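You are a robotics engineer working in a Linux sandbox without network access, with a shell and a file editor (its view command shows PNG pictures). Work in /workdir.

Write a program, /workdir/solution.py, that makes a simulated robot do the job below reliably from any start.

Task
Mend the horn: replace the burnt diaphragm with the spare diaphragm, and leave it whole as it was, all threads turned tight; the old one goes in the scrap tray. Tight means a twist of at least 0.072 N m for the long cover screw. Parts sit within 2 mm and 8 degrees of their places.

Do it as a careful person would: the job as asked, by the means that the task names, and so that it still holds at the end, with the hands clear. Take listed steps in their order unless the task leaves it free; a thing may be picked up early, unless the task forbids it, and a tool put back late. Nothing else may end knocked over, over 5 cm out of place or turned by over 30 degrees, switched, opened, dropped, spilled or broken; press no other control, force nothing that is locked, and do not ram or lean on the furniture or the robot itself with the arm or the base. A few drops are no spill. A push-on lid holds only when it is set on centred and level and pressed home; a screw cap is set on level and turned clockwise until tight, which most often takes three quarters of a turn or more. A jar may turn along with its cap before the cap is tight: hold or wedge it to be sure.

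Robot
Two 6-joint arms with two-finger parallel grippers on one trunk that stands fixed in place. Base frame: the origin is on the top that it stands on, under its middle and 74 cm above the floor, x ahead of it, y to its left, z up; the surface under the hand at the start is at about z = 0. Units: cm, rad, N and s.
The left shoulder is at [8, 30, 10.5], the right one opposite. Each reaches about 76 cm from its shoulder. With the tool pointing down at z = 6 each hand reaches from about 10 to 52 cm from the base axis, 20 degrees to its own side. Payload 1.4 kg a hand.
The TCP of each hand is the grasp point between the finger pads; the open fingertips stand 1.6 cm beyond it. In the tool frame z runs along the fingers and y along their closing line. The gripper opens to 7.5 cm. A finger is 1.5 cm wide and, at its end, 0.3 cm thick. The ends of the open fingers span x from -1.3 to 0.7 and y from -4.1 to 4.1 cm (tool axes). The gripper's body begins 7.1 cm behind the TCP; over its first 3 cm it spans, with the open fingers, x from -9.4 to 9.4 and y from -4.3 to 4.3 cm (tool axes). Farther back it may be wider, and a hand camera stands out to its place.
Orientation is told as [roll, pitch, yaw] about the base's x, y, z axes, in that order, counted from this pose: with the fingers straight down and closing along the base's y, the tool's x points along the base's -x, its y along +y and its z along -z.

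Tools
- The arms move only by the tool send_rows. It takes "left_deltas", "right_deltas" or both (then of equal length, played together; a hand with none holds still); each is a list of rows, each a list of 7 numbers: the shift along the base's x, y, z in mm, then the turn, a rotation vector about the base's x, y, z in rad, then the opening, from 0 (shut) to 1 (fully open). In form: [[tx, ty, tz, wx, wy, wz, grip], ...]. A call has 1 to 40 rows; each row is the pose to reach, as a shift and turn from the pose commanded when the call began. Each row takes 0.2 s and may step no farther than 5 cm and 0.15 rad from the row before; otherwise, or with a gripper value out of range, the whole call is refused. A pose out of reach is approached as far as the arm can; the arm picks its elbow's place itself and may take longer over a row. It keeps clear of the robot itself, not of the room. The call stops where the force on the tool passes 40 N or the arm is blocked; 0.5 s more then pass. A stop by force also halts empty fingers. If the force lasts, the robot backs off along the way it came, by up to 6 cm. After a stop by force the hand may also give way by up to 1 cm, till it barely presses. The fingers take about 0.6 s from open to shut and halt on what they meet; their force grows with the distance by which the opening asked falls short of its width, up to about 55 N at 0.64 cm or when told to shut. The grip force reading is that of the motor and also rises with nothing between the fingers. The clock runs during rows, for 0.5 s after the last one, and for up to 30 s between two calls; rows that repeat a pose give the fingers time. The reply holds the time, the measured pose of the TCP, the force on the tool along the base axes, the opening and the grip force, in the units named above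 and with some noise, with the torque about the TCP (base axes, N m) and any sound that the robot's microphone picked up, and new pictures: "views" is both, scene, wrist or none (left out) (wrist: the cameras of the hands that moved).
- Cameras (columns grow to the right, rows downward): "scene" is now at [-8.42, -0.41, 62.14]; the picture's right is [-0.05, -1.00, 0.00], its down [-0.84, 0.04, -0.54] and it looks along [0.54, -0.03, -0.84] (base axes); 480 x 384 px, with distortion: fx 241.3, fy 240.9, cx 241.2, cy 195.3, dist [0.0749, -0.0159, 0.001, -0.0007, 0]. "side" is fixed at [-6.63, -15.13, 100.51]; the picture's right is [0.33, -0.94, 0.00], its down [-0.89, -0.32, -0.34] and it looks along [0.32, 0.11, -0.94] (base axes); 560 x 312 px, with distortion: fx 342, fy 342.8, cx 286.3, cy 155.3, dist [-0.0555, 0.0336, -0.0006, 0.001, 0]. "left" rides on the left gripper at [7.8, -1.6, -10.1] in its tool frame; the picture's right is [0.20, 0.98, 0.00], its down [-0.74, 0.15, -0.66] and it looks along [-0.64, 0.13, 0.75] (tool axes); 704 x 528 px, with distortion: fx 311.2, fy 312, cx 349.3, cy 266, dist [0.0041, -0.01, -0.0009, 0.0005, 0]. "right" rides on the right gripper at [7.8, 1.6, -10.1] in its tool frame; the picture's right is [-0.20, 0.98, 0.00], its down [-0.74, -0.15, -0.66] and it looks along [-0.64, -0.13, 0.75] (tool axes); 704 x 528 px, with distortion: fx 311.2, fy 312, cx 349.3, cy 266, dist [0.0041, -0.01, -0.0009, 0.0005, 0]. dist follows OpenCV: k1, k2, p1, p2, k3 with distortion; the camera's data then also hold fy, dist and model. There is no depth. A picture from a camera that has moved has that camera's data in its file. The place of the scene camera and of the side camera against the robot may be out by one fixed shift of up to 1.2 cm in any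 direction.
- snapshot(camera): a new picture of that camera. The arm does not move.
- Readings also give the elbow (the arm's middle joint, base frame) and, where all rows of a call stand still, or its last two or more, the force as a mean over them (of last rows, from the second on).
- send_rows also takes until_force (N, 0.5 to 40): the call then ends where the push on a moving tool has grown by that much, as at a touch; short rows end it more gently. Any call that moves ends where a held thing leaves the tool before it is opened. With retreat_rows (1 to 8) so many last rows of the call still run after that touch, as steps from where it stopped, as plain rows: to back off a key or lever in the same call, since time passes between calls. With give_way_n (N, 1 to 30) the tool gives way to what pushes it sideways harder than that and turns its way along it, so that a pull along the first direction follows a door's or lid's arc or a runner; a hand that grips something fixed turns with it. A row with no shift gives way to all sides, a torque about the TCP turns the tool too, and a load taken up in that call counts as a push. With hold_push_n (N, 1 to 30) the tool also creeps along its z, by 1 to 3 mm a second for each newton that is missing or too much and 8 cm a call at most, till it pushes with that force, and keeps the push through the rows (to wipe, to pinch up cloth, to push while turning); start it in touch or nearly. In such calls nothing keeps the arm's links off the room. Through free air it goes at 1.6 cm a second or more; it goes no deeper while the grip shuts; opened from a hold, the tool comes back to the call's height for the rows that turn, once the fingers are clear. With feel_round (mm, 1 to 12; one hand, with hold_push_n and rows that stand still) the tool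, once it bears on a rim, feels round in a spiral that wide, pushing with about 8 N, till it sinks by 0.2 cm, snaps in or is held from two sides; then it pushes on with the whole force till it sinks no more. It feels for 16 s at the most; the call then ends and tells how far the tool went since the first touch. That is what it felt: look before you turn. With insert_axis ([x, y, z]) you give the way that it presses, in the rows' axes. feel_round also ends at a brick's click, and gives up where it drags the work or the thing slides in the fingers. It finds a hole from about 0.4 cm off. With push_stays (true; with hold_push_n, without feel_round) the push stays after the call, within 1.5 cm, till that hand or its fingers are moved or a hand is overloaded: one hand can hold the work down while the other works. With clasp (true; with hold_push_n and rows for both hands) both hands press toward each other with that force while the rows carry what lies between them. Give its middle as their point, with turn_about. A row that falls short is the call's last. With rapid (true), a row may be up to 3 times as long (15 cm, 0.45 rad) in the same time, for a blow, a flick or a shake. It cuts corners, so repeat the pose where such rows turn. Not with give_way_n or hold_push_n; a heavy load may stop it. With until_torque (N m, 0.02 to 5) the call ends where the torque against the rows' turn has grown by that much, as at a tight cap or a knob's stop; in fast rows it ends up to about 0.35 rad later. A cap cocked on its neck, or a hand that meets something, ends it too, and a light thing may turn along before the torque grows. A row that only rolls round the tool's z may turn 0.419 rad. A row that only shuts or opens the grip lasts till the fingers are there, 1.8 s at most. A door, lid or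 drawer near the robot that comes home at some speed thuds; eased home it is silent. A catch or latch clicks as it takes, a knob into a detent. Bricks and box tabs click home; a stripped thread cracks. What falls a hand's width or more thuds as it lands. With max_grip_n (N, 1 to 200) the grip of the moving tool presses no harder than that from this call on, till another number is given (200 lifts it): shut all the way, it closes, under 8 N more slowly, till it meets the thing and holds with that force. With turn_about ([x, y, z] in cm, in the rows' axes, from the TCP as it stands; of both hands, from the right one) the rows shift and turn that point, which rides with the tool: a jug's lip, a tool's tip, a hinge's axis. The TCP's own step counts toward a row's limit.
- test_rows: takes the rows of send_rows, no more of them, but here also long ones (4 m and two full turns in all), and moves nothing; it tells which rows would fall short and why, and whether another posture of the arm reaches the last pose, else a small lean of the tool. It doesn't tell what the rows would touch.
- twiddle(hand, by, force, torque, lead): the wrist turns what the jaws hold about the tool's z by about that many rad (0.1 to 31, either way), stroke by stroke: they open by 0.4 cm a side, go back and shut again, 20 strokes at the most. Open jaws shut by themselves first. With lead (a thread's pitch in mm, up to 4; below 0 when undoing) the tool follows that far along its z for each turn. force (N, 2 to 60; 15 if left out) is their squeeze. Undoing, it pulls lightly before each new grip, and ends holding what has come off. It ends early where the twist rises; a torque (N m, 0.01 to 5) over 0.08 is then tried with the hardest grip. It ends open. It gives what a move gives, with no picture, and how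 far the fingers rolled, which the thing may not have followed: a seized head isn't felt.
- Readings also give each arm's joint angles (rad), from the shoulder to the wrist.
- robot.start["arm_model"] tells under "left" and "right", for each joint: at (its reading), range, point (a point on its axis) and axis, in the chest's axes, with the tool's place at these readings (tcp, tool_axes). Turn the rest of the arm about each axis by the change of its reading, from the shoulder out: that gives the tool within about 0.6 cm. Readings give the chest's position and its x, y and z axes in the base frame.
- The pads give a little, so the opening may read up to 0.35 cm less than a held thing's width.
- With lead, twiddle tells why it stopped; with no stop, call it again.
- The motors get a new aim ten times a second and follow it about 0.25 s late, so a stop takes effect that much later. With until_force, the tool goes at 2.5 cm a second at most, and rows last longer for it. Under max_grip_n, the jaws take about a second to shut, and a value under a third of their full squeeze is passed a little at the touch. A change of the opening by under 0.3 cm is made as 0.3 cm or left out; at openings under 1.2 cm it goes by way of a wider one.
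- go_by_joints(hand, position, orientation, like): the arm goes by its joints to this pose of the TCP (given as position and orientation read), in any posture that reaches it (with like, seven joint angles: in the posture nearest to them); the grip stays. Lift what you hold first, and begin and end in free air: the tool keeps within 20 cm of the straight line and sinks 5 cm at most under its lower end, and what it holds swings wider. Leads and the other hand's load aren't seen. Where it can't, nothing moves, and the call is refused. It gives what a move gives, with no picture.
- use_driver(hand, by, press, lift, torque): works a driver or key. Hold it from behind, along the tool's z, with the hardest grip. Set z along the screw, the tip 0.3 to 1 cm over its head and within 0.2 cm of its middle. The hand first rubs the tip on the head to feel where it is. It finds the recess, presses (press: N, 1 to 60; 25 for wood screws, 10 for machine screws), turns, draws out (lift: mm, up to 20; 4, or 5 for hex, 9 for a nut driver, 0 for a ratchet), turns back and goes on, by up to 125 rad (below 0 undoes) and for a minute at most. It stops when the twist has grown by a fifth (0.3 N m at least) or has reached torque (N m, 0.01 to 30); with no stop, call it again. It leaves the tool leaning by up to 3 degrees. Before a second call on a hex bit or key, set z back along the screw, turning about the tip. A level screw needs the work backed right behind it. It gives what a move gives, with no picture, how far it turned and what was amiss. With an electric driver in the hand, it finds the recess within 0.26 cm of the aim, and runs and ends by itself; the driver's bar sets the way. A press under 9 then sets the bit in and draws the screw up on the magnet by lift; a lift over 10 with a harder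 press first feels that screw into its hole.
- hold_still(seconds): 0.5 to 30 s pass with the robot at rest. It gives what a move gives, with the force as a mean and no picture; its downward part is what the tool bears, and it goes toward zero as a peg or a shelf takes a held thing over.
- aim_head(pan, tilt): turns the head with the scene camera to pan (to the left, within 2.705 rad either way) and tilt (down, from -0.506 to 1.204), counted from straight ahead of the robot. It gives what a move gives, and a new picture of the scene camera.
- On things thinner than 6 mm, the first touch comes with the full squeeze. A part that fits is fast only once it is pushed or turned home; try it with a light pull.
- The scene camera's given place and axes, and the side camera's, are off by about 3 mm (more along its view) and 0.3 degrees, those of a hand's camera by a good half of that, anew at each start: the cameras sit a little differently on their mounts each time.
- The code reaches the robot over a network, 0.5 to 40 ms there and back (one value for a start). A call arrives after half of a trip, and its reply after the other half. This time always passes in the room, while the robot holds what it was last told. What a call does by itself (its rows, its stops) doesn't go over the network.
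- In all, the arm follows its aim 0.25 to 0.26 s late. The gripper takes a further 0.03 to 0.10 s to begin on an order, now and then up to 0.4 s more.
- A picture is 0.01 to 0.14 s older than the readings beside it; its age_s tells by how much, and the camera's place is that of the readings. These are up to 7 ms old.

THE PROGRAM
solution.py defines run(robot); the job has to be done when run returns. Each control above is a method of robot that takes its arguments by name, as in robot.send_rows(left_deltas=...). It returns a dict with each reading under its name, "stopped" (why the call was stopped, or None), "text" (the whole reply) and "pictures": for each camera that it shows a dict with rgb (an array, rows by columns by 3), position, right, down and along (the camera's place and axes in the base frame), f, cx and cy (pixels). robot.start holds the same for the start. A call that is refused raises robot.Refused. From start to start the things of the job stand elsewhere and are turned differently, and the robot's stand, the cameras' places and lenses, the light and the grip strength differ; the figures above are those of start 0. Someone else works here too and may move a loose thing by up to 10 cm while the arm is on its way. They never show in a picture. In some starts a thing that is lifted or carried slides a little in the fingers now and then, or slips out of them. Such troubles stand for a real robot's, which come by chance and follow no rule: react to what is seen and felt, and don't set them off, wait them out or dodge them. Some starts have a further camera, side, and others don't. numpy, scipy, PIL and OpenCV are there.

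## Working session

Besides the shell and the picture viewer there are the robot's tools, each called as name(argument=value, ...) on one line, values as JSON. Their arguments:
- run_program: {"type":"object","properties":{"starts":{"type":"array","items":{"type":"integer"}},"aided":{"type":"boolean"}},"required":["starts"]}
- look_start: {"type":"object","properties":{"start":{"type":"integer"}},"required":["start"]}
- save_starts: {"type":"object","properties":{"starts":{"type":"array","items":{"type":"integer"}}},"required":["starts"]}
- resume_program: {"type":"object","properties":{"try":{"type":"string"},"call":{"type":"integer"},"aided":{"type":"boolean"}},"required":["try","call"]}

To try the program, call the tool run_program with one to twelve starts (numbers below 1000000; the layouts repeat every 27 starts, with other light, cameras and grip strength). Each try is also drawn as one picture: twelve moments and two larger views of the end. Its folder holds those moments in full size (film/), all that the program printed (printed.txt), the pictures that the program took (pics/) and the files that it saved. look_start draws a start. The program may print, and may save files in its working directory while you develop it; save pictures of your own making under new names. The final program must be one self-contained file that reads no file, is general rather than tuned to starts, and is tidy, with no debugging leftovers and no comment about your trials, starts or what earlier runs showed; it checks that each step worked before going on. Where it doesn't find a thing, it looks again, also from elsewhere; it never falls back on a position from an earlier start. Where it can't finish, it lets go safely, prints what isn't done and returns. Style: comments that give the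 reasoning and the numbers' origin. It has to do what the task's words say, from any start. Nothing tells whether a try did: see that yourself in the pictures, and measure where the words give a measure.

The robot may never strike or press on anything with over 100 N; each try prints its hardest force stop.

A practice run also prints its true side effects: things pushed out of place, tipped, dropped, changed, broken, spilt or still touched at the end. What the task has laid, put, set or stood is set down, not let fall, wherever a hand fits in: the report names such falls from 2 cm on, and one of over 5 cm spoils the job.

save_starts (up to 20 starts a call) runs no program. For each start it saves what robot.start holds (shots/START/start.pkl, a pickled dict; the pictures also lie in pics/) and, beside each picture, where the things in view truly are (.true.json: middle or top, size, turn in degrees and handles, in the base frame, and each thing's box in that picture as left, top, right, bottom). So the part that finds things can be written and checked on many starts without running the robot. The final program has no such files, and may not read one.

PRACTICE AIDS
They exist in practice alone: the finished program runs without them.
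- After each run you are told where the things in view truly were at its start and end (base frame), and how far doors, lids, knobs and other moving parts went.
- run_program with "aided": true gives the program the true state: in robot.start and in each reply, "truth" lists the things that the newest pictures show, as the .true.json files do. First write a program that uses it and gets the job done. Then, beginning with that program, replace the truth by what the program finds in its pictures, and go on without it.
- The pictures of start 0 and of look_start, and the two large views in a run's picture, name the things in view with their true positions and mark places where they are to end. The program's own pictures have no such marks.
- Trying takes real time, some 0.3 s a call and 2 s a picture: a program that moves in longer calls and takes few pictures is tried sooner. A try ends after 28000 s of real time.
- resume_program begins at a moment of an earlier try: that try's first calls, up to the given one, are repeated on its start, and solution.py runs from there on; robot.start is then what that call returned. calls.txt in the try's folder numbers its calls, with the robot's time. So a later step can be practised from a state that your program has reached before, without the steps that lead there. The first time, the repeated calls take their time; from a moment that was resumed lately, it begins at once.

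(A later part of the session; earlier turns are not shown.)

```bash
cd /workdir; wc -l src/*.py; cat src/a_head.py src/b_vision.py
```

```text
    84 src/a_head.py
   505 src/b_vision.py
   441 src/c_arm.py
    65 src/d_models.py
   282 src/e_bench.py
   353 src/f_parts.py
   343 src/g_job.py
    17 src/h_run.py
  2090 total
import collections
import contextlib
import itertools

import cv2
import numpy as np
from scipy.spatial.distance import cdist


# ---------------------------------------------------------------- geometry
# Poses are 4 x 4 matrices; lengths are in cm and angles in rad throughout.

UP = np.array([0., 0., 1.])


def rot(w):
    return cv2.Rodrigues(np.array(w, float))[0]


def rotvec(R):
    sine = np.array([R[2, 1] - R[1, 2], R[0, 2] - R[2, 0], R[1, 0] - R[0, 1]]) / 2
    size = np.linalg.norm(sine)
    angle = np.arctan2(size, (np.trace(R) - 1) / 2)
    return sine * angle / max(size, 1e-12) if angle < 3 else cv2.Rodrigues(np.array(R))[0].ravel()


def frame(R=np.eye(3), p=(0, 0, 0)):
    T = np.eye(4)
    T[:3, :3], T[:3, 3] = R, p
    return T


def shift(x=0., y=0., z=0.):
    return frame(p=(x, y, z))


def upright(p, yaw=0.):
    return frame(rot(yaw * UP), p)


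def inv(T):
    return frame(T[:3, :3].T, -T[:3, :3].T @ T[:3, 3])


def apply(T, points):
    return np.asarray(points, float) @ T[:3, :3].T + T[:3, 3]


def nudge(T, d):
    """T shifted by d[:3] and turned by d[3:], both in its own axes."""
    return T @ frame(rot(d[3:]), d[:3])


def gap(A, B):
    """The nudge that takes A to B."""
    D = inv(A) @ B
    return np.r_[D[:3, 3], rotvec(D[:3, :3])]


def blend(A, B, share):
    return nudge(A, share * gap(A, B))


def yaw_of(T):
    return np.arctan2(T[1, 0], T[0, 0])


def heading_of(hand):
    return np.arctan2(-hand[0, 1], hand[1, 1])


def wrap(angle):
    return (angle + np.pi) % (2 * np.pi) - np.pi


def circle(radius, count):
    """That many points (x, y) spread evenly round a circle, the first on the x axis."""
    angles = np.linspace(0, 2 * np.pi, count, endpoint=False)
    return radius * np.c_[np.cos(angles), np.sin(angles)]


def hand_pose(p, heading, tilt):
    """TCP at p, closing line level, fingers leaning by tilt from straight down toward heading."""
    return frame(rot(heading * UP) @ rot([0, -tilt, 0]) @ np.diag([-1., 1., -1.]), p)


# ---------------------------------------------------------------- pictures

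class View:
    """One picture with its lens. Colours are kept as (brightness, blueness, redness)."""

    def __init__(self, picture):
        self.focal = np.array([picture['f'], picture.get('fy', picture['f'])])
        self.centre = np.array([picture['cx'], picture['cy']])
        self.dist = np.array(picture.get('dist', np.zeros(5)), float)
        u, _, vt = np.linalg.svd(np.array([picture[k] for k in ('right', 'down', 'along')], float).T)
        self.pose = frame(u @ vt, picture['position'])
        # Most of the brighter pixels are table; scaling them to its colour evens out light and cast.
        pixels = picture['rgb'][::4, ::4].reshape(-1, 3)
        bright = pixels[np.argsort(pixels.sum(1))[len(pixels) * 6 // 10:len(pixels) * 9 // 10]]
        self.rgb = (picture['rgb'] * ([170, 163, 135] / np.median(bright, axis=0))).astype(np.float32)
        r, g, b = np.moveaxis(self.rgb, 2, 0)
        self.colour = cv2.GaussianBlur(np.dstack([.3 * r + .5 * g + .2 * b, b - (r + g) / 2, r - g]), (0, 0), .7)
        self.light = cv2.blur(self.colour[..., 0], (9, 9))
        self.hidden = np.zeros(r.shape, bool)
        self.gauged = []        # the arms whose pose this picture has confirmed so far

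    def pixel(self, points):
        """Pixels of points in the camera's axes (OpenCV's lens model)."""
        a, b = np.moveaxis(points[..., :2] / np.maximum(points[..., 2:], .1), -1, 0)
        k1, k2, p1, p2, k3 = self.dist
        r2 = np.minimum(a * a + b * b, 3.)
        k = 1 + r2 * (k1 + r2 * (k2 + r2 * k3))
        return np.stack([a * k + 2 * p1 * a * b + p2 * (r2 + 2 * a * a),
                         b * k + p1 * (r2 + 2 * b * b) + 2 * p2 * a * b], -1) * self.focal + self.centre

    def ray(self, pixels):
        pixels = np.asarray(pixels, float)
        ray = np.concatenate([(pixels - self.centre) / self.focal, np.ones_like(pixels[..., :1])], -1)
        for _ in range(6):
            ray[..., :2] += (pixels - self.pixel(ray)) / self.focal
        return ray

    def shows(self, pixels, border=4):
        rows, columns = self.hidden.shape
        u, v = np.round(pixels).astype(int).T
        inside = (u >= border) & (v >= border) & (u < columns - border) & (v < rows - border)
        return inside & ~self.hidden[v.clip(0, rows - 1), u.clip(0, columns - 1)]

    def sample(self, pixels):
        pixels = pixels.astype(np.float32)
        return cv2.remap(self.colour, pixels[..., 0], pixels[..., 1], cv2.INTER_LINEAR,
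                         borderMode=cv2.BORDER_REPLICATE)


# Mean and spread of each material's (brightness, blueness, redness), read off the pictures.
MATERIALS = {
    'table': ((150, -30, 6), (40, 11, 4)), 'black': ((30, -2, 0), (12, 5, 4)),
    'steel': ((115, -15, 3), (40, 22, 6)), 'chrome': ((120, -8, 0), (60, 12, 6)),
    'bright': ((145, -20, 3), (35, 12, 6)), 'gold': ((95, -45, 10), (50, 20, 10)),
    'blue': ((62, 46, -20), (22, 14, 9)), 'red': ((85, -50, 100), (30, 20, 25)),
    'wood': ((115, -56, 28), (30, 12, 6)), 'yellow': ((130, -125, 40), (30, 25, 15)),
    'green': ((65, -15, -46), (22, 12, 14)), 'pink': ((155, -26, 50), (35, 12, 12))}
MEAN, SPREAD = np.array(list(MATERIALS.values()), float).transpose(1, 0, 2)
BLACK, STEEL, SHINY, BLUE = (list(MATERIALS).index(name) for name in ('black', 'steel', 'bright', 'blue'))
COLOURED = [BLACK, *range(BLUE, len(MATERIALS))]


def labels(view):
    """The material that each pixel looks most like. Shade changes the brightness but hardly the hue."""
    hue, hues = (colour[..., 1:] / (colour[..., :1] + 15) * [1, 1.5] for colour in (view.colour, MEAN))
    label = ((hue[:, :, None] - hues) ** 2).sum(3).argmin(2)
    plain = label < BLUE
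    label[plain] = np.where(view.colour[plain, 0] < 100, BLACK, 0)
    return label


def line_points(a, b, step):
    """Points along a line, each with the line's direction: rows of six."""
    length = np.linalg.norm(b - a)
    shares = np.linspace(0, 1, int(length / step) + 3)[1:-1, None]
    return np.c_[a + shares * (b - a), 0 * shares + (b - a) / length]


def grazing(eye, centre, radius):
    """The two directions from a circle's centre to where lines from eye touch it."""
    away = eye - centre
    swing = np.arccos(min(1, radius / np.linalg.norm(away)))
    return [np.array([np.cos(a), np.sin(a)]) for a in np.arctan2(away[1], away[0]) + np.array([swing, -swing])]


def slab(eye, rays, low, high):
    a, b = (low - eye) / rays, (high - eye) / rays
    return np.minimum(a, b), np.maximum(a, b)


class Box:
    """A box between x, y and z limits whose edges are rounded by fillet.

    Outline points lie step apart and keep trim away from the corners; with step 0 it only hides things.
    """

    def __init__(self, material, x, y, z, fillet=0., trim=0., step=.3):
        self.material = list(MATERIALS).index(material)
        limits = np.array([(-e, e) if np.isscalar(e) else e for e in (x, y, z)], float)
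        self.middle, self.core = limits.mean(1), np.ptp(limits, axis=1) / 2 - fillet
        self.fillet, self.trim, self.step = fillet, trim, step
        self.faces = np.eye(3)
        if fillet:
            slants = [[np.cos(a), np.sin(a), 0] for a in np.pi / 8 * np.array([1, 2, 3, 5, 6, 7])]
            self.faces = np.vstack([self.faces] + [np.roll(slants, k, axis=1) for k in range(3)])

    def hit(self, eye, rays):
        """How far along each ray it is met; inf where it is missed."""
        half = abs(self.faces) @ self.core + self.fillet
        enter, leave = slab(self.faces @ (eye - self.middle), rays @ self.faces.T, -half, half)
        enter, leave = enter.max(1), leave.min(1)
        return np.where((enter < leave) & (enter > 0), enter, np.inf)

    def outline(self, eye):
        parts = [np.zeros((0, 6))]
        for k, signs in itertools.product(range(3 if self.step else 0), itertools.product((1, -1), repeat=2)):
            others = [(k + 1) % 3, (k + 2) % 3]
            corner = self.core[others] * signs
            outs = grazing((eye - self.middle)[others], corner, self.fillet) if self.fillet else [np.zeros(2)]
            for out in outs:
                if (out * signs >= 0).all() and self.core[k] > self.trim:
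                    a, b = [np.roll([end * (self.core[k] - self.trim), *(corner + self.fillet * out)], k)
                            for end in (-1, 1)]
                    parts.append(line_points(self.middle + a, self.middle + b, self.step))
        return np.vstack(parts)

    def distance(self, points):
        beyond = abs(points - self.middle) - self.core
        return np.linalg.norm(np.maximum(beyond, 0), axis=1) + np.minimum(beyond.max(1), 0) - self.fillet

    def corners(self):
        return self.middle + (self.core + self.fillet) * list(itertools.product((1, -1), repeat=3))


class Drum:
    """An upright cylinder, or with a bore a tube.

    edges names those that show as sharp lines: top, bottom, sides, inner top (i), inner bottom (j).
    """

    def __init__(self, material, radius, z, at=(0, 0), bore=0., edges='tbs', step=.3):
        self.material = list(MATERIALS).index(material)
        self.radius, self.z, self.at = radius, z, np.array(at, float)
        self.bore, self.edges, self.step = bore, edges, step

    def hit(self, eye, rays):
        def within(radius):
            o, d = eye[:2] - self.at, rays[:, :2]
            a, b = (d * d).sum(1), d @ o
            root = b * b - a * (o @ o - radius ** 2)
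            half = np.sqrt(np.maximum(root, 0))
            return np.where(root > 0, (-b - half) / a, np.inf), np.where(root > 0, (half - b) / a, -np.inf)

        (a, b), (c, d) = slab(eye[2], rays[:, 2], *self.z), within(self.radius)
        enter, leave = np.maximum(a, c), np.minimum(b, d)
        if self.bore:
            a, b = within(self.bore)
            enter = np.where((enter > a) & (enter < b), b, enter)
        return np.where((enter < leave) & (enter > 0), enter, np.inf)

    def outline(self, eye):
        parts, (low, high) = [np.zeros((0, 6))], self.z
        for name, radius, z in (('t', self.radius, high), ('b', self.radius, low),
                                ('i', self.bore, high), ('j', self.bore, low)):
            if name in self.edges:
                c, s = circle(1, max(16, int(2 * np.pi * radius / self.step))).T
                parts.append(np.c_[self.at + radius * np.c_[c, s], 0 * c + z, -s, c, 0 * c])
        for out in grazing(eye[:2], self.at, self.radius) if 's' in self.edges else []:
            foot = self.at + self.radius * out
            parts.append(line_points(np.r_[foot, low], np.r_[foot, high], self.step))
        return np.vstack(parts)

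    def distance(self, points):
        beyond = np.c_[np.linalg.norm(points[:, :2] - self.at, axis=1) - self.radius,
                       np.maximum(self.z[0] - points[:, 2], points[:, 2] - self.z[1])]
        return np.linalg.norm(np.maximum(beyond, 0), axis=1) + np.minimum(beyond.max(1), 0)

    def corners(self):
        rim = self.at + circle(self.radius, 8 if self.radius > 1 else 3)
        return np.array([[x, y, z] for x, y in rim for z in self.z])


class Rod(Drum):
    """A thin shiny drum. It mirrors the room, so it is found by its width and not by its colour."""

    def __init__(self, radius, z):
        super().__init__('chrome', radius, z, edges='')


def cast(scene, rays):
    """Depth and material of the first solid on each ray; scene lists (solids, their pose in the camera)."""
    depth, material = np.full(len(rays), np.inf), np.zeros(len(rays), int)
    for solids, T in scene:
        eye, turned = inv(T)[:3, 3], rays @ T[:3, :3] + 1e-9
        for solid in solids:
            reach = solid.hit(eye, turned)
            material[reach < depth] = solid.material
            depth = np.minimum(depth, reach)
    return depth, material


class Edges:
    """The points of a model's outline that are in sight and have a change of colour across them."""

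    def __init__(self, view, solids, T, others=()):
        rows = np.vstack([s.outline(inv(T)[:3, 3]) for s in solids])
        seen = apply(T, rows[:, :3])
        rows = rows[(seen[:, 2] > 2) & view.shows(view.pixel(seen))]
        seen = apply(T, rows[:, :3])
        pixels = view.pixel(seen)
        along = view.pixel(apply(T, rows[:, :3] + .01 * rows[:, 3:])) - pixels
        normals = np.c_[-along[:, 1], along[:, 0]] / (np.linalg.norm(along, axis=1, keepdims=True) + 1e-9)
        # Rays 0.4 and 2 px to either side tell whether the edge is hidden, and what lies beside it.
        rays, across = seen / seen[:, 2:], np.c_[normals / view.focal, np.zeros(len(rows))]
        depth, material = cast([(solids, T), *others], np.vstack([rays + k * across for k in (.4, -.4, 2, -2)]))
        depth, material = depth.reshape(4, -1)[:2], material.reshape(4, -1)
        keep = (depth.max(0) > seen[:, 2] - .15) & (depth.min(0) > seen[:, 2] - .6)
        keep &= (material[0] == material[2]) & (material[1] == material[3])
        # The steel plate mirrors what stands on it, so no edge shows at the foot of that.
        keep &= ~((material[:2] == STEEL).any(0) & (rows[:, 2] < .3))
        shiny = keep & np.isin(material[:2], (SHINY, BLUE)).any(0)
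        step = MEAN[material[0]] - MEAN[material[1]]
        weights = step / (SPREAD[material[0]] ** 2 + SPREAD[material[1]] ** 2)
        contrast = (weights * step).sum(1)
        keep = keep & (contrast > 2) | shiny
        self.points, self.pixels, self.normals = rows[keep, :3], pixels[keep], normals[keep]
        # The expected step scores 1; in shade, where all steps are smaller, they count for more.
        expected = (MEAN[material[0], 0] + MEAN[material[1], 0])[keep] / 2
        light = view.light[tuple(np.round(self.pixels).astype(int).T[::-1])]
        gain = np.clip((expected + 25) / (light + 25), .8, 1.7)
        self.weights = weights[keep] * (gain / (contrast[keep] + 1e-9))[:, None]
        # Bright metal may be lighter or darker than what is beside it: a step either way will do.
        self.shiny = shiny[keep]
        self.weights[self.shiny] = np.outer(5 / (light[self.shiny] + 25), [1, .5, 0])


def match(view, pixels, normals, weights, reach, either=False):
    """For each point the nearby picture edge along its normal, and how much it is trusted (0 to 1)."""
    offsets = np.arange(-reach, reach + .01, .5)
    across, along = normals[:, None], np.c_[normals[:, 1], -normals[:, 0]][:, None]
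    at = pixels[:, None] + offsets[:, None] * across
    step = sum(view.sample(at + k * along + 1.2 * across) - view.sample(at + k * along - 1.2 * across)
               for k in (-1.5, 0, 1.5)) / 3
    step *= weights[:, None]
    strength = np.where(np.reshape(either, (-1, 1)), np.linalg.norm(step, axis=2), step.sum(2))
    before, here, after = strength[:, :-2], strength[:, 1:-1], strength[:, 2:]
    score = np.where((here >= before) & (here > after),
                     np.minimum(here, .6) * (1 - .5 * (offsets[1:-1] / reach) ** 2), -1)
    best = np.arange(len(pixels)), score.argmax(1)
    bend = np.minimum(before[best] - 2 * here[best] + after[best], -1e-6)
    offset = offsets[1:-1][best[1]] + .25 * (before[best] - after[best]) / bend
    trust = np.where(score[best] > 0, np.clip((here[best] - .1) / .3, 0, 1), 0)
    return pixels + np.where(trust > 0, offset, 0)[:, None] * normals, trust


def match_rod(view, rod, T, others, reach):
    """Points on a rod's axis, their normals and places in the picture, and how much these are trusted."""
    points = np.outer(np.arange(*rod.z, .2)[1:], UP)
    seen = apply(T, points)
    pixels = view.pixel(seen)
    along = (pixels[-1] - pixels[0]) / np.linalg.norm(pixels[-1] - pixels[0])
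    normal = np.array([-along[1], along[0]])
    half = np.linalg.norm(view.pixel(seen + rod.radius * np.cross(T[:3, 2], seen) /
                                     np.linalg.norm(np.cross(T[:3, 2], seen), axis=1, keepdims=True)) - pixels, axis=1)
    offsets, across = np.arange(-reach, reach + .01, .25), np.arange(-reach - 12, reach + 12, .5)
    at = pixels[:, None] + across[:, None] * normal
    change = sum(view.sample(at + k * along + .5 * normal) - view.sample(at + k * along - .5 * normal)
                 for k in (-2, 0, 2)) / 3
    # The rod is a band in which the colour keeps changing, with calm on both sides; blur widens it by 1.5 px.
    busy = 1 - np.exp(-((change * [1, 1.5, 2]) ** 2).sum(2) / 4 ** 2)
    beyond = abs(across - offsets[:, None]) - half[:, None, None] - 1.5
    score = (busy[:, None] * -np.sin(np.pi * np.clip(beyond / 4, -1, 1))).sum(2)
    free = view.shows(pixels - 5 * normal) & view.shows(pixels + 5 * normal)
    free &= cast(others, seen / seen[:, 2:])[0] > seen[:, 2]
    score = cv2.blur(score * free[:, None], (1, 11))
    trust = np.clip(score.max(1) / 3, 0, 1) * free
    return points, np.tile(normal, (len(points), 1)), pixels + offsets[score.argmax(1), None] * normal, trust


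def best_shift(view, edges, reach, sharp):
    """The shift in the picture, of up to reach pixels, at which the whole outline fits best.

    If sharp, only sharp edges count, and not the soft shadows that lie round everything.
    """
    smooth, stride = cv2.GaussianBlur(view.colour, (0, 0), 1.8), 1 if sharp else 2
    picture = 1.5 * (view.colour - smooth) if sharp else smooth
    slopes = [cv2.Sobel(picture, -1, dx, 1 - dx) * .6 * ~view.hidden[..., None] for dx in (1, 0)]
    gx, gy = [np.pad(g, ((reach, reach), (reach, reach), (0, 0))) for g in slopes]
    some = slice(None, None, max(1, len(edges.pixels) // 200))
    score = 0
    for (u, v), (nx, ny), w, either in zip(np.round(edges.pixels[some]).astype(int), edges.normals[some],
                                           edges.weights[some], edges.shiny[some]):
        window = np.s_[v:v + 2 * reach + 1:stride, u:u + 2 * reach + 1:stride]
        step = (gx[window] * nx + gy[window] * ny) * w
        score = score + np.clip(np.linalg.norm(step, axis=2) if either else step.sum(2), -.15, .45)
    row, column = np.unravel_index(score.argmax(), score.shape)
    return stride * np.array([column, row]) - reach


def pixel_slopes(view, T, points, normals):
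    """How far each point moves along its normal in the picture for each of the six nudges of T."""
    seen = apply(T, points)
    base = view.pixel(seen)
    g = np.stack([((view.pixel(seen + 1e-3 * axis) - base) * normals).sum(1) * 1e3 for axis in T[:3, :3].T], 1)
    return base, np.c_[g, np.cross(points, g)]


class Fit:
    """The pose of a model in the camera that puts its outline on the picture's edges.

    guess and doubt (its covariance) are what is known beforehand. share is the part of the outline
    that ends within a pixel of an edge, count the number of such points.
    """
    # Neighbouring points err alike, so each counts as a measurement good to 0.8 px only.
    NOISE = .8

    def __init__(self, view, solids, guess, doubt, others=(), start=None):
        self.pose, self.prior, self.doubt = guess if start is None else start, doubt, doubt
        self.share, self.count, self.needed = 0., 0, .45
        known = np.linalg.inv(doubt)
        edges = Edges(view, solids, self.pose, others)
        if len(edges.points) < 12:
            return
        _, J = pixel_slopes(view, self.pose, edges.points, edges.normals)
        unsure = 3 * np.sqrt(((J @ doubt) * J).sum(1).max())
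        # In the wrong place up to 0.4 of an outline meets edges by chance, and more if it may roam.
        # But the ring mirrors the table and the burnt diaphragm is black on black: they show only half of theirs.
        self.needed = np.interp(unsure, (10, 30), (.45, .56)) * (.72 if solids in (RING, BURNT) else 1)
        for reach, sharp in ((70, False), (14, True)) if unsure > 9 and start is None else ():
            edges = Edges(view, solids, self.pose, others)
            if len(edges.points) < 12:
                return
            _, J = pixel_slopes(view, self.pose, edges.points, edges.normals)
            wanted = edges.normals @ best_shift(view, edges, int(min(unsure, reach)), sharp)
            self.pose = nudge(self.pose, np.linalg.solve(
                J.T @ J / 50 + known, J.T @ wanted / 50 + known @ gap(self.pose, guess)))
        for reach in (9, 7, 5, 4, 3, 2.5, 2.5)[0 if unsure > 5 else 2:]:
            edges = Edges(view, solids, self.pose, others)
            if len(edges.points) < 12:
                return
            matches = match(view, edges.pixels, edges.normals, edges.weights, reach, edges.shiny)
            found = [(edges.points, edges.normals, *matches)]
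            found += [match_rod(view, solid, self.pose, others, reach) for solid in solids if isinstance(solid, Rod)]
            points, normals, aims, trust = (np.concatenate(part) for part in zip(*found))
            for _ in range(3):
                pixels, J = pixel_slopes(view, self.pose, points, normals)
                miss = ((aims - pixels) * normals).sum(1)
                weight = trust / (1 + (4 * miss / reach) ** 2) ** 2 / (self.NOISE * reach / 2.5) ** 2
                info = J.T @ (J * weight[:, None]) + known
                self.pose = nudge(self.pose, np.linalg.solve(
                    info, J.T @ (weight * miss) + known @ gap(self.pose, guess)))
        self.good, self.points = (trust > .3) & (abs(miss) < 1), points
        self.doubt, self.count = np.linalg.inv(info), int(self.good.sum())
        self.share = self.good[:len(edges.points)].mean()

    def sound(self):
        return self.share > self.needed and self.count >= 18


def tab_turn(view, solids, T, others):
    """By how much a part fitted at T is turned wrong; 0 unless its tabs or lugs clearly fit better elsewhere.

    Its round outline fits at any turn, and a fit may lay one side of a tab on the other side.
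    """
    turns, scores = np.radians(np.arange(-30, 31, 1.5)) * (2 if solids is COVER else 1), []
    for turn in turns:
        edges = Edges(view, solids, T @ upright(0 * UP, turn), others)
        tabs = np.linalg.norm(edges.points[:, :2], axis=1) > solids[0].radius + .05
        if tabs.sum() < 3:
            scores.append(0)
            continue
        aims, trust = match(view, edges.pixels[tabs], edges.normals[tabs], edges.weights[tabs], 2, edges.shiny[tabs])
        scores.append(trust @ np.exp(-((aims - edges.pixels[tabs]) ** 2).sum(1) / 1.5) / (tabs.sum() + 10))
    here = np.max(scores, where=abs(turns) < .06, initial=.25)
    return turns[np.argmax(scores)] if max(scores) > 1.3 * here else 0


# The two fingers as a hand camera sees them: corners in the right tool's axes, y counted from the
# finger's inner face (measured from the pictures). The left hand is the mirror image.
FINGER_OUTLINES = (
    np.array([[-4.93, -.22, -3.15], [-.7, -.01, 1.66], [.49, -.06, 1.87], [.64, -.28, 1.74],
              [.65, -.75, -1.02], [.57, -2.36, -4.7], [.42, -2.49, -6.74]]),
    np.array([[.58, 2.5, -6.1], [.61, 2.5, -5.22], [.63, .74, -1.02], [.63, .26, 1.78],
              [.39, .02, 2.05], [-1.08, -.04, 1.14], [-6.37, .3, -4.77]]))


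def finger_outlines(mirror, width):
    return [(outline + [0, side * width / 2, 0]) * [1, mirror, 1] for side, outline in zip((-1, 1), FINGER_OUTLINES)]


def hide_gripper(view, mount, mirror, width):
    """Mark the part of a hand camera's picture that the gripper itself covers."""
    w = width / 2
    first, second = finger_outlines(mirror, width)
    slide = np.array([[.5, -2.5 - w, -6.7], [.6, 3.7 - w, -6.2], [-2, 3.7 - w, -6.2], [.6, 3.7 - w, -7.6],
                      [.5, -2.5 - w, -7.2]]) * [1, mirror, 1]
    root = np.array([[.6, 2.5 + w, -6.1], [-6, 3.2 + w, -5.5], [-8, 3.2 + w, -7.2], [-8, w, -7.2],
                     [.6, w, -6.1]]) * [1, mirror, 1]
    body = np.array([[x, y, z] for x, z in ((.7, -7.4), (-8, -7), (2, -12)) for y in (4.4, -4.4)])
    mask = np.zeros(view.hidden.shape, np.uint8)
    for corners in (first, second, slide, body, np.vstack([first[[0, 5, 6]], slide[:1]]),
                    np.vstack([second[[0, 6]], root])):
        pixels = view.pixel(apply(inv(mount), corners)).round().astype(np.int32)
        cv2.fillPoly(mask, [pixels if corners is first or corners is second else cv2.convexHull(pixels)], 1)
    mask[470:, 150:560] = 1
    view.hidden = cv2.dilate(mask, cv2.getStructuringElement(cv2.MORPH_ELLIPSE, (11, 11))) > 0


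def fit_mount(view, given, mirror, width):
    """Where the camera really sits in the tool's axes: a millimetre or two from the given place."""
    points, directions = [], []
    for outline in finger_outlines(mirror, width):
        for a, b in zip(outline, outline[1:]):
            length = np.linalg.norm(b - a)
            for share in np.linspace(0, 1, max(2, int(length / .15)) + 2)[1:-1]:
                if (a + share * (b - a))[0] > -3:
                    points.append(apply(inv(given), a + share * (b - a)))
                    directions.append(given[:3, :3].T @ (b - a) / length)
    points, directions = np.array(points), np.array(directions)
    T, known = np.eye(4), np.diag(np.r_[[.2] * 3, [.004] * 3] ** -2)
    for reach in (10, 8, 6, 4, 3, 2.5, 2.5):
        pixels = view.pixel(apply(T, points))
        along = view.pixel(apply(T, points + .01 * directions)) - pixels
        normals = mirror * np.c_[-along[:, 1], along[:, 0]] / np.linalg.norm(along, axis=1, keepdims=True)
        aims, trust = match(view, pixels, normals, np.tile([1 / 90, 0, 0], (len(points), 1)), reach)
        for _ in range(3):
            pixels, J = pixel_slopes(view, T, points, normals)
            miss = ((aims - pixels) * normals).sum(1)
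            weight = trust / (1 + (4 * miss / reach) ** 2) ** 2 / (reach / 2.5) ** 2
            T = nudge(T, np.linalg.solve(J.T @ (J * weight[:, None]) + known,
                                         J.T @ (weight * miss) + known @ gap(T, np.eye(4))))
    return given @ inv(T)


def patches(view, label, colour, height, areas):
    """The places, at that height, of the patches of that colour and size."""
    mask = (label == list(MATERIALS).index(colour)) & ~view.hidden
    _, _, stats, centres = cv2.connectedComponentsWithStats(mask.astype(np.uint8))
    rays = view.ray(centres[1:]) @ view.pose[:3, :3].T
    depths = (height - view.pose[2, 3]) / np.minimum(rays[:, 2], -1e-3)
    sizes = stats[1:, cv2.CC_STAT_AREA] * depths ** 2 / view.focal.prod()
    return (view.pose[:3, 3] + rays * depths[:, None])[(depths > 0) & (sizes > areas[0]) & (sizes < areas[1])]


def table_map(view, xs, ys, height):
    """The picture redrawn as a map at that height: its points, and their shade (nan if unseen) and redness."""
    grid = np.stack(np.meshgrid(xs, ys, height, indexing='ij'), -1)[:, :, 0]
    seen = apply(inv(view.pose), grid)
    pixels = view.pixel(seen)
    shown = view.shows(pixels.reshape(-1, 2)).reshape(grid.shape[:2]) & (seen[..., 2] > 2)
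    light, _, red = np.moveaxis(view.sample(pixels), 2, 0)
    return grid, np.where(shown, np.log(light + 20), np.nan), shown * red / (light + 20)


def table_end(view):
    """The y of the table's left end: the line beyond the arm's foot along which the picture darkens most."""
    ys = np.arange(41, 75, .5)
    shade = table_map(view, np.arange(20, 66), ys, 0)[1]
    steps = (shade[:, :-3] - shade[:, 3:]).clip(-.3, .3)
    return ys[np.argmax(np.nansum(steps, 0) / (np.isfinite(steps).sum(0) + 5))]


def dark_rings(view, radii, gleaming=False):
    """Poses, the likeliest first, at which the table shows a dark ring, turned by where it is reddest.

    It is sought at the height of a diaphragm's top. At one of the radii it has to be darker than
    what is round most of it and, if gleaming, than its middle.
    """
    step = .35
    grid, shade, red = table_map(view, np.arange(0, 62, step), np.arange(-62, 62, step), 1)

    def around(values, radius, count):
        return np.array([np.roll(values, cells, (0, 1)) for cells in circle(-radius / step, count).round().astype(int)])

    ring = np.min([around(shade, radius, 12) for radius in radii], axis=0)
    score = np.quantile(np.nan_to_num(around(shade, max(radii) + 1.6, 12) - ring), .4, axis=0)
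    if gleaming:
        score = np.minimum(score, np.median(np.nan_to_num(around(shade, .5, 4).max(0) - ring), axis=0))
    score = cv2.blur(score, (3, 3))
    peaks = np.argwhere((score > .15) & (score == cv2.dilate(score, np.ones((15, 15)))))
    redness = np.max([around(red, radius, 36) for radius in (2.7, 3.1, 3.5)], axis=0)
    return [upright(grid[i, j] - UP, np.radians(90 + 10 * redness[:, i, j].argmax()))
            for i, j in sorted(peaks, key=lambda peak: -score[tuple(peak)])]


def agreement(view, label, scene):
    """How much of the solids in scene has their colours in the picture, each colour counting alike."""
    corners = view.pixel(np.vstack([apply(T, solid.corners()) for solids, T in scene for solid in solids]))
    pixels = np.stack(np.meshgrid(*np.linspace(corners.min(0), corners.max(0), 40).T), -1).reshape(-1, 2)
    pixels = pixels[view.shows(pixels)]
    material = cast(scene, view.ray(pixels))[1]
    found = label[tuple(pixels.round().astype(int).T[::-1])]
    shares = [np.mean(found[material == k] == k) for k in COLOURED if (material == k).sum() > 5]
    return np.mean(shares) if shares else 1.


def hide_spheres(view, spheres):
    """Mark the part of the picture that these spheres (base axes) cover, with 1 cm to spare."""
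    mask, seen = np.zeros(view.hidden.shape, np.uint8), apply(inv(view.pose), spheres[:, :3])
    for point, pixel, radius in zip(seen, view.pixel(seen), spheres[:, 3] + 1):
        if point[2] > max(radius, .6 * np.linalg.norm(point[:2])):
            cv2.circle(mask, pixel.round().astype(int), int(view.focal[0] * radius / point[2]), 1, -1)
    view.hidden |= mask > 0
```

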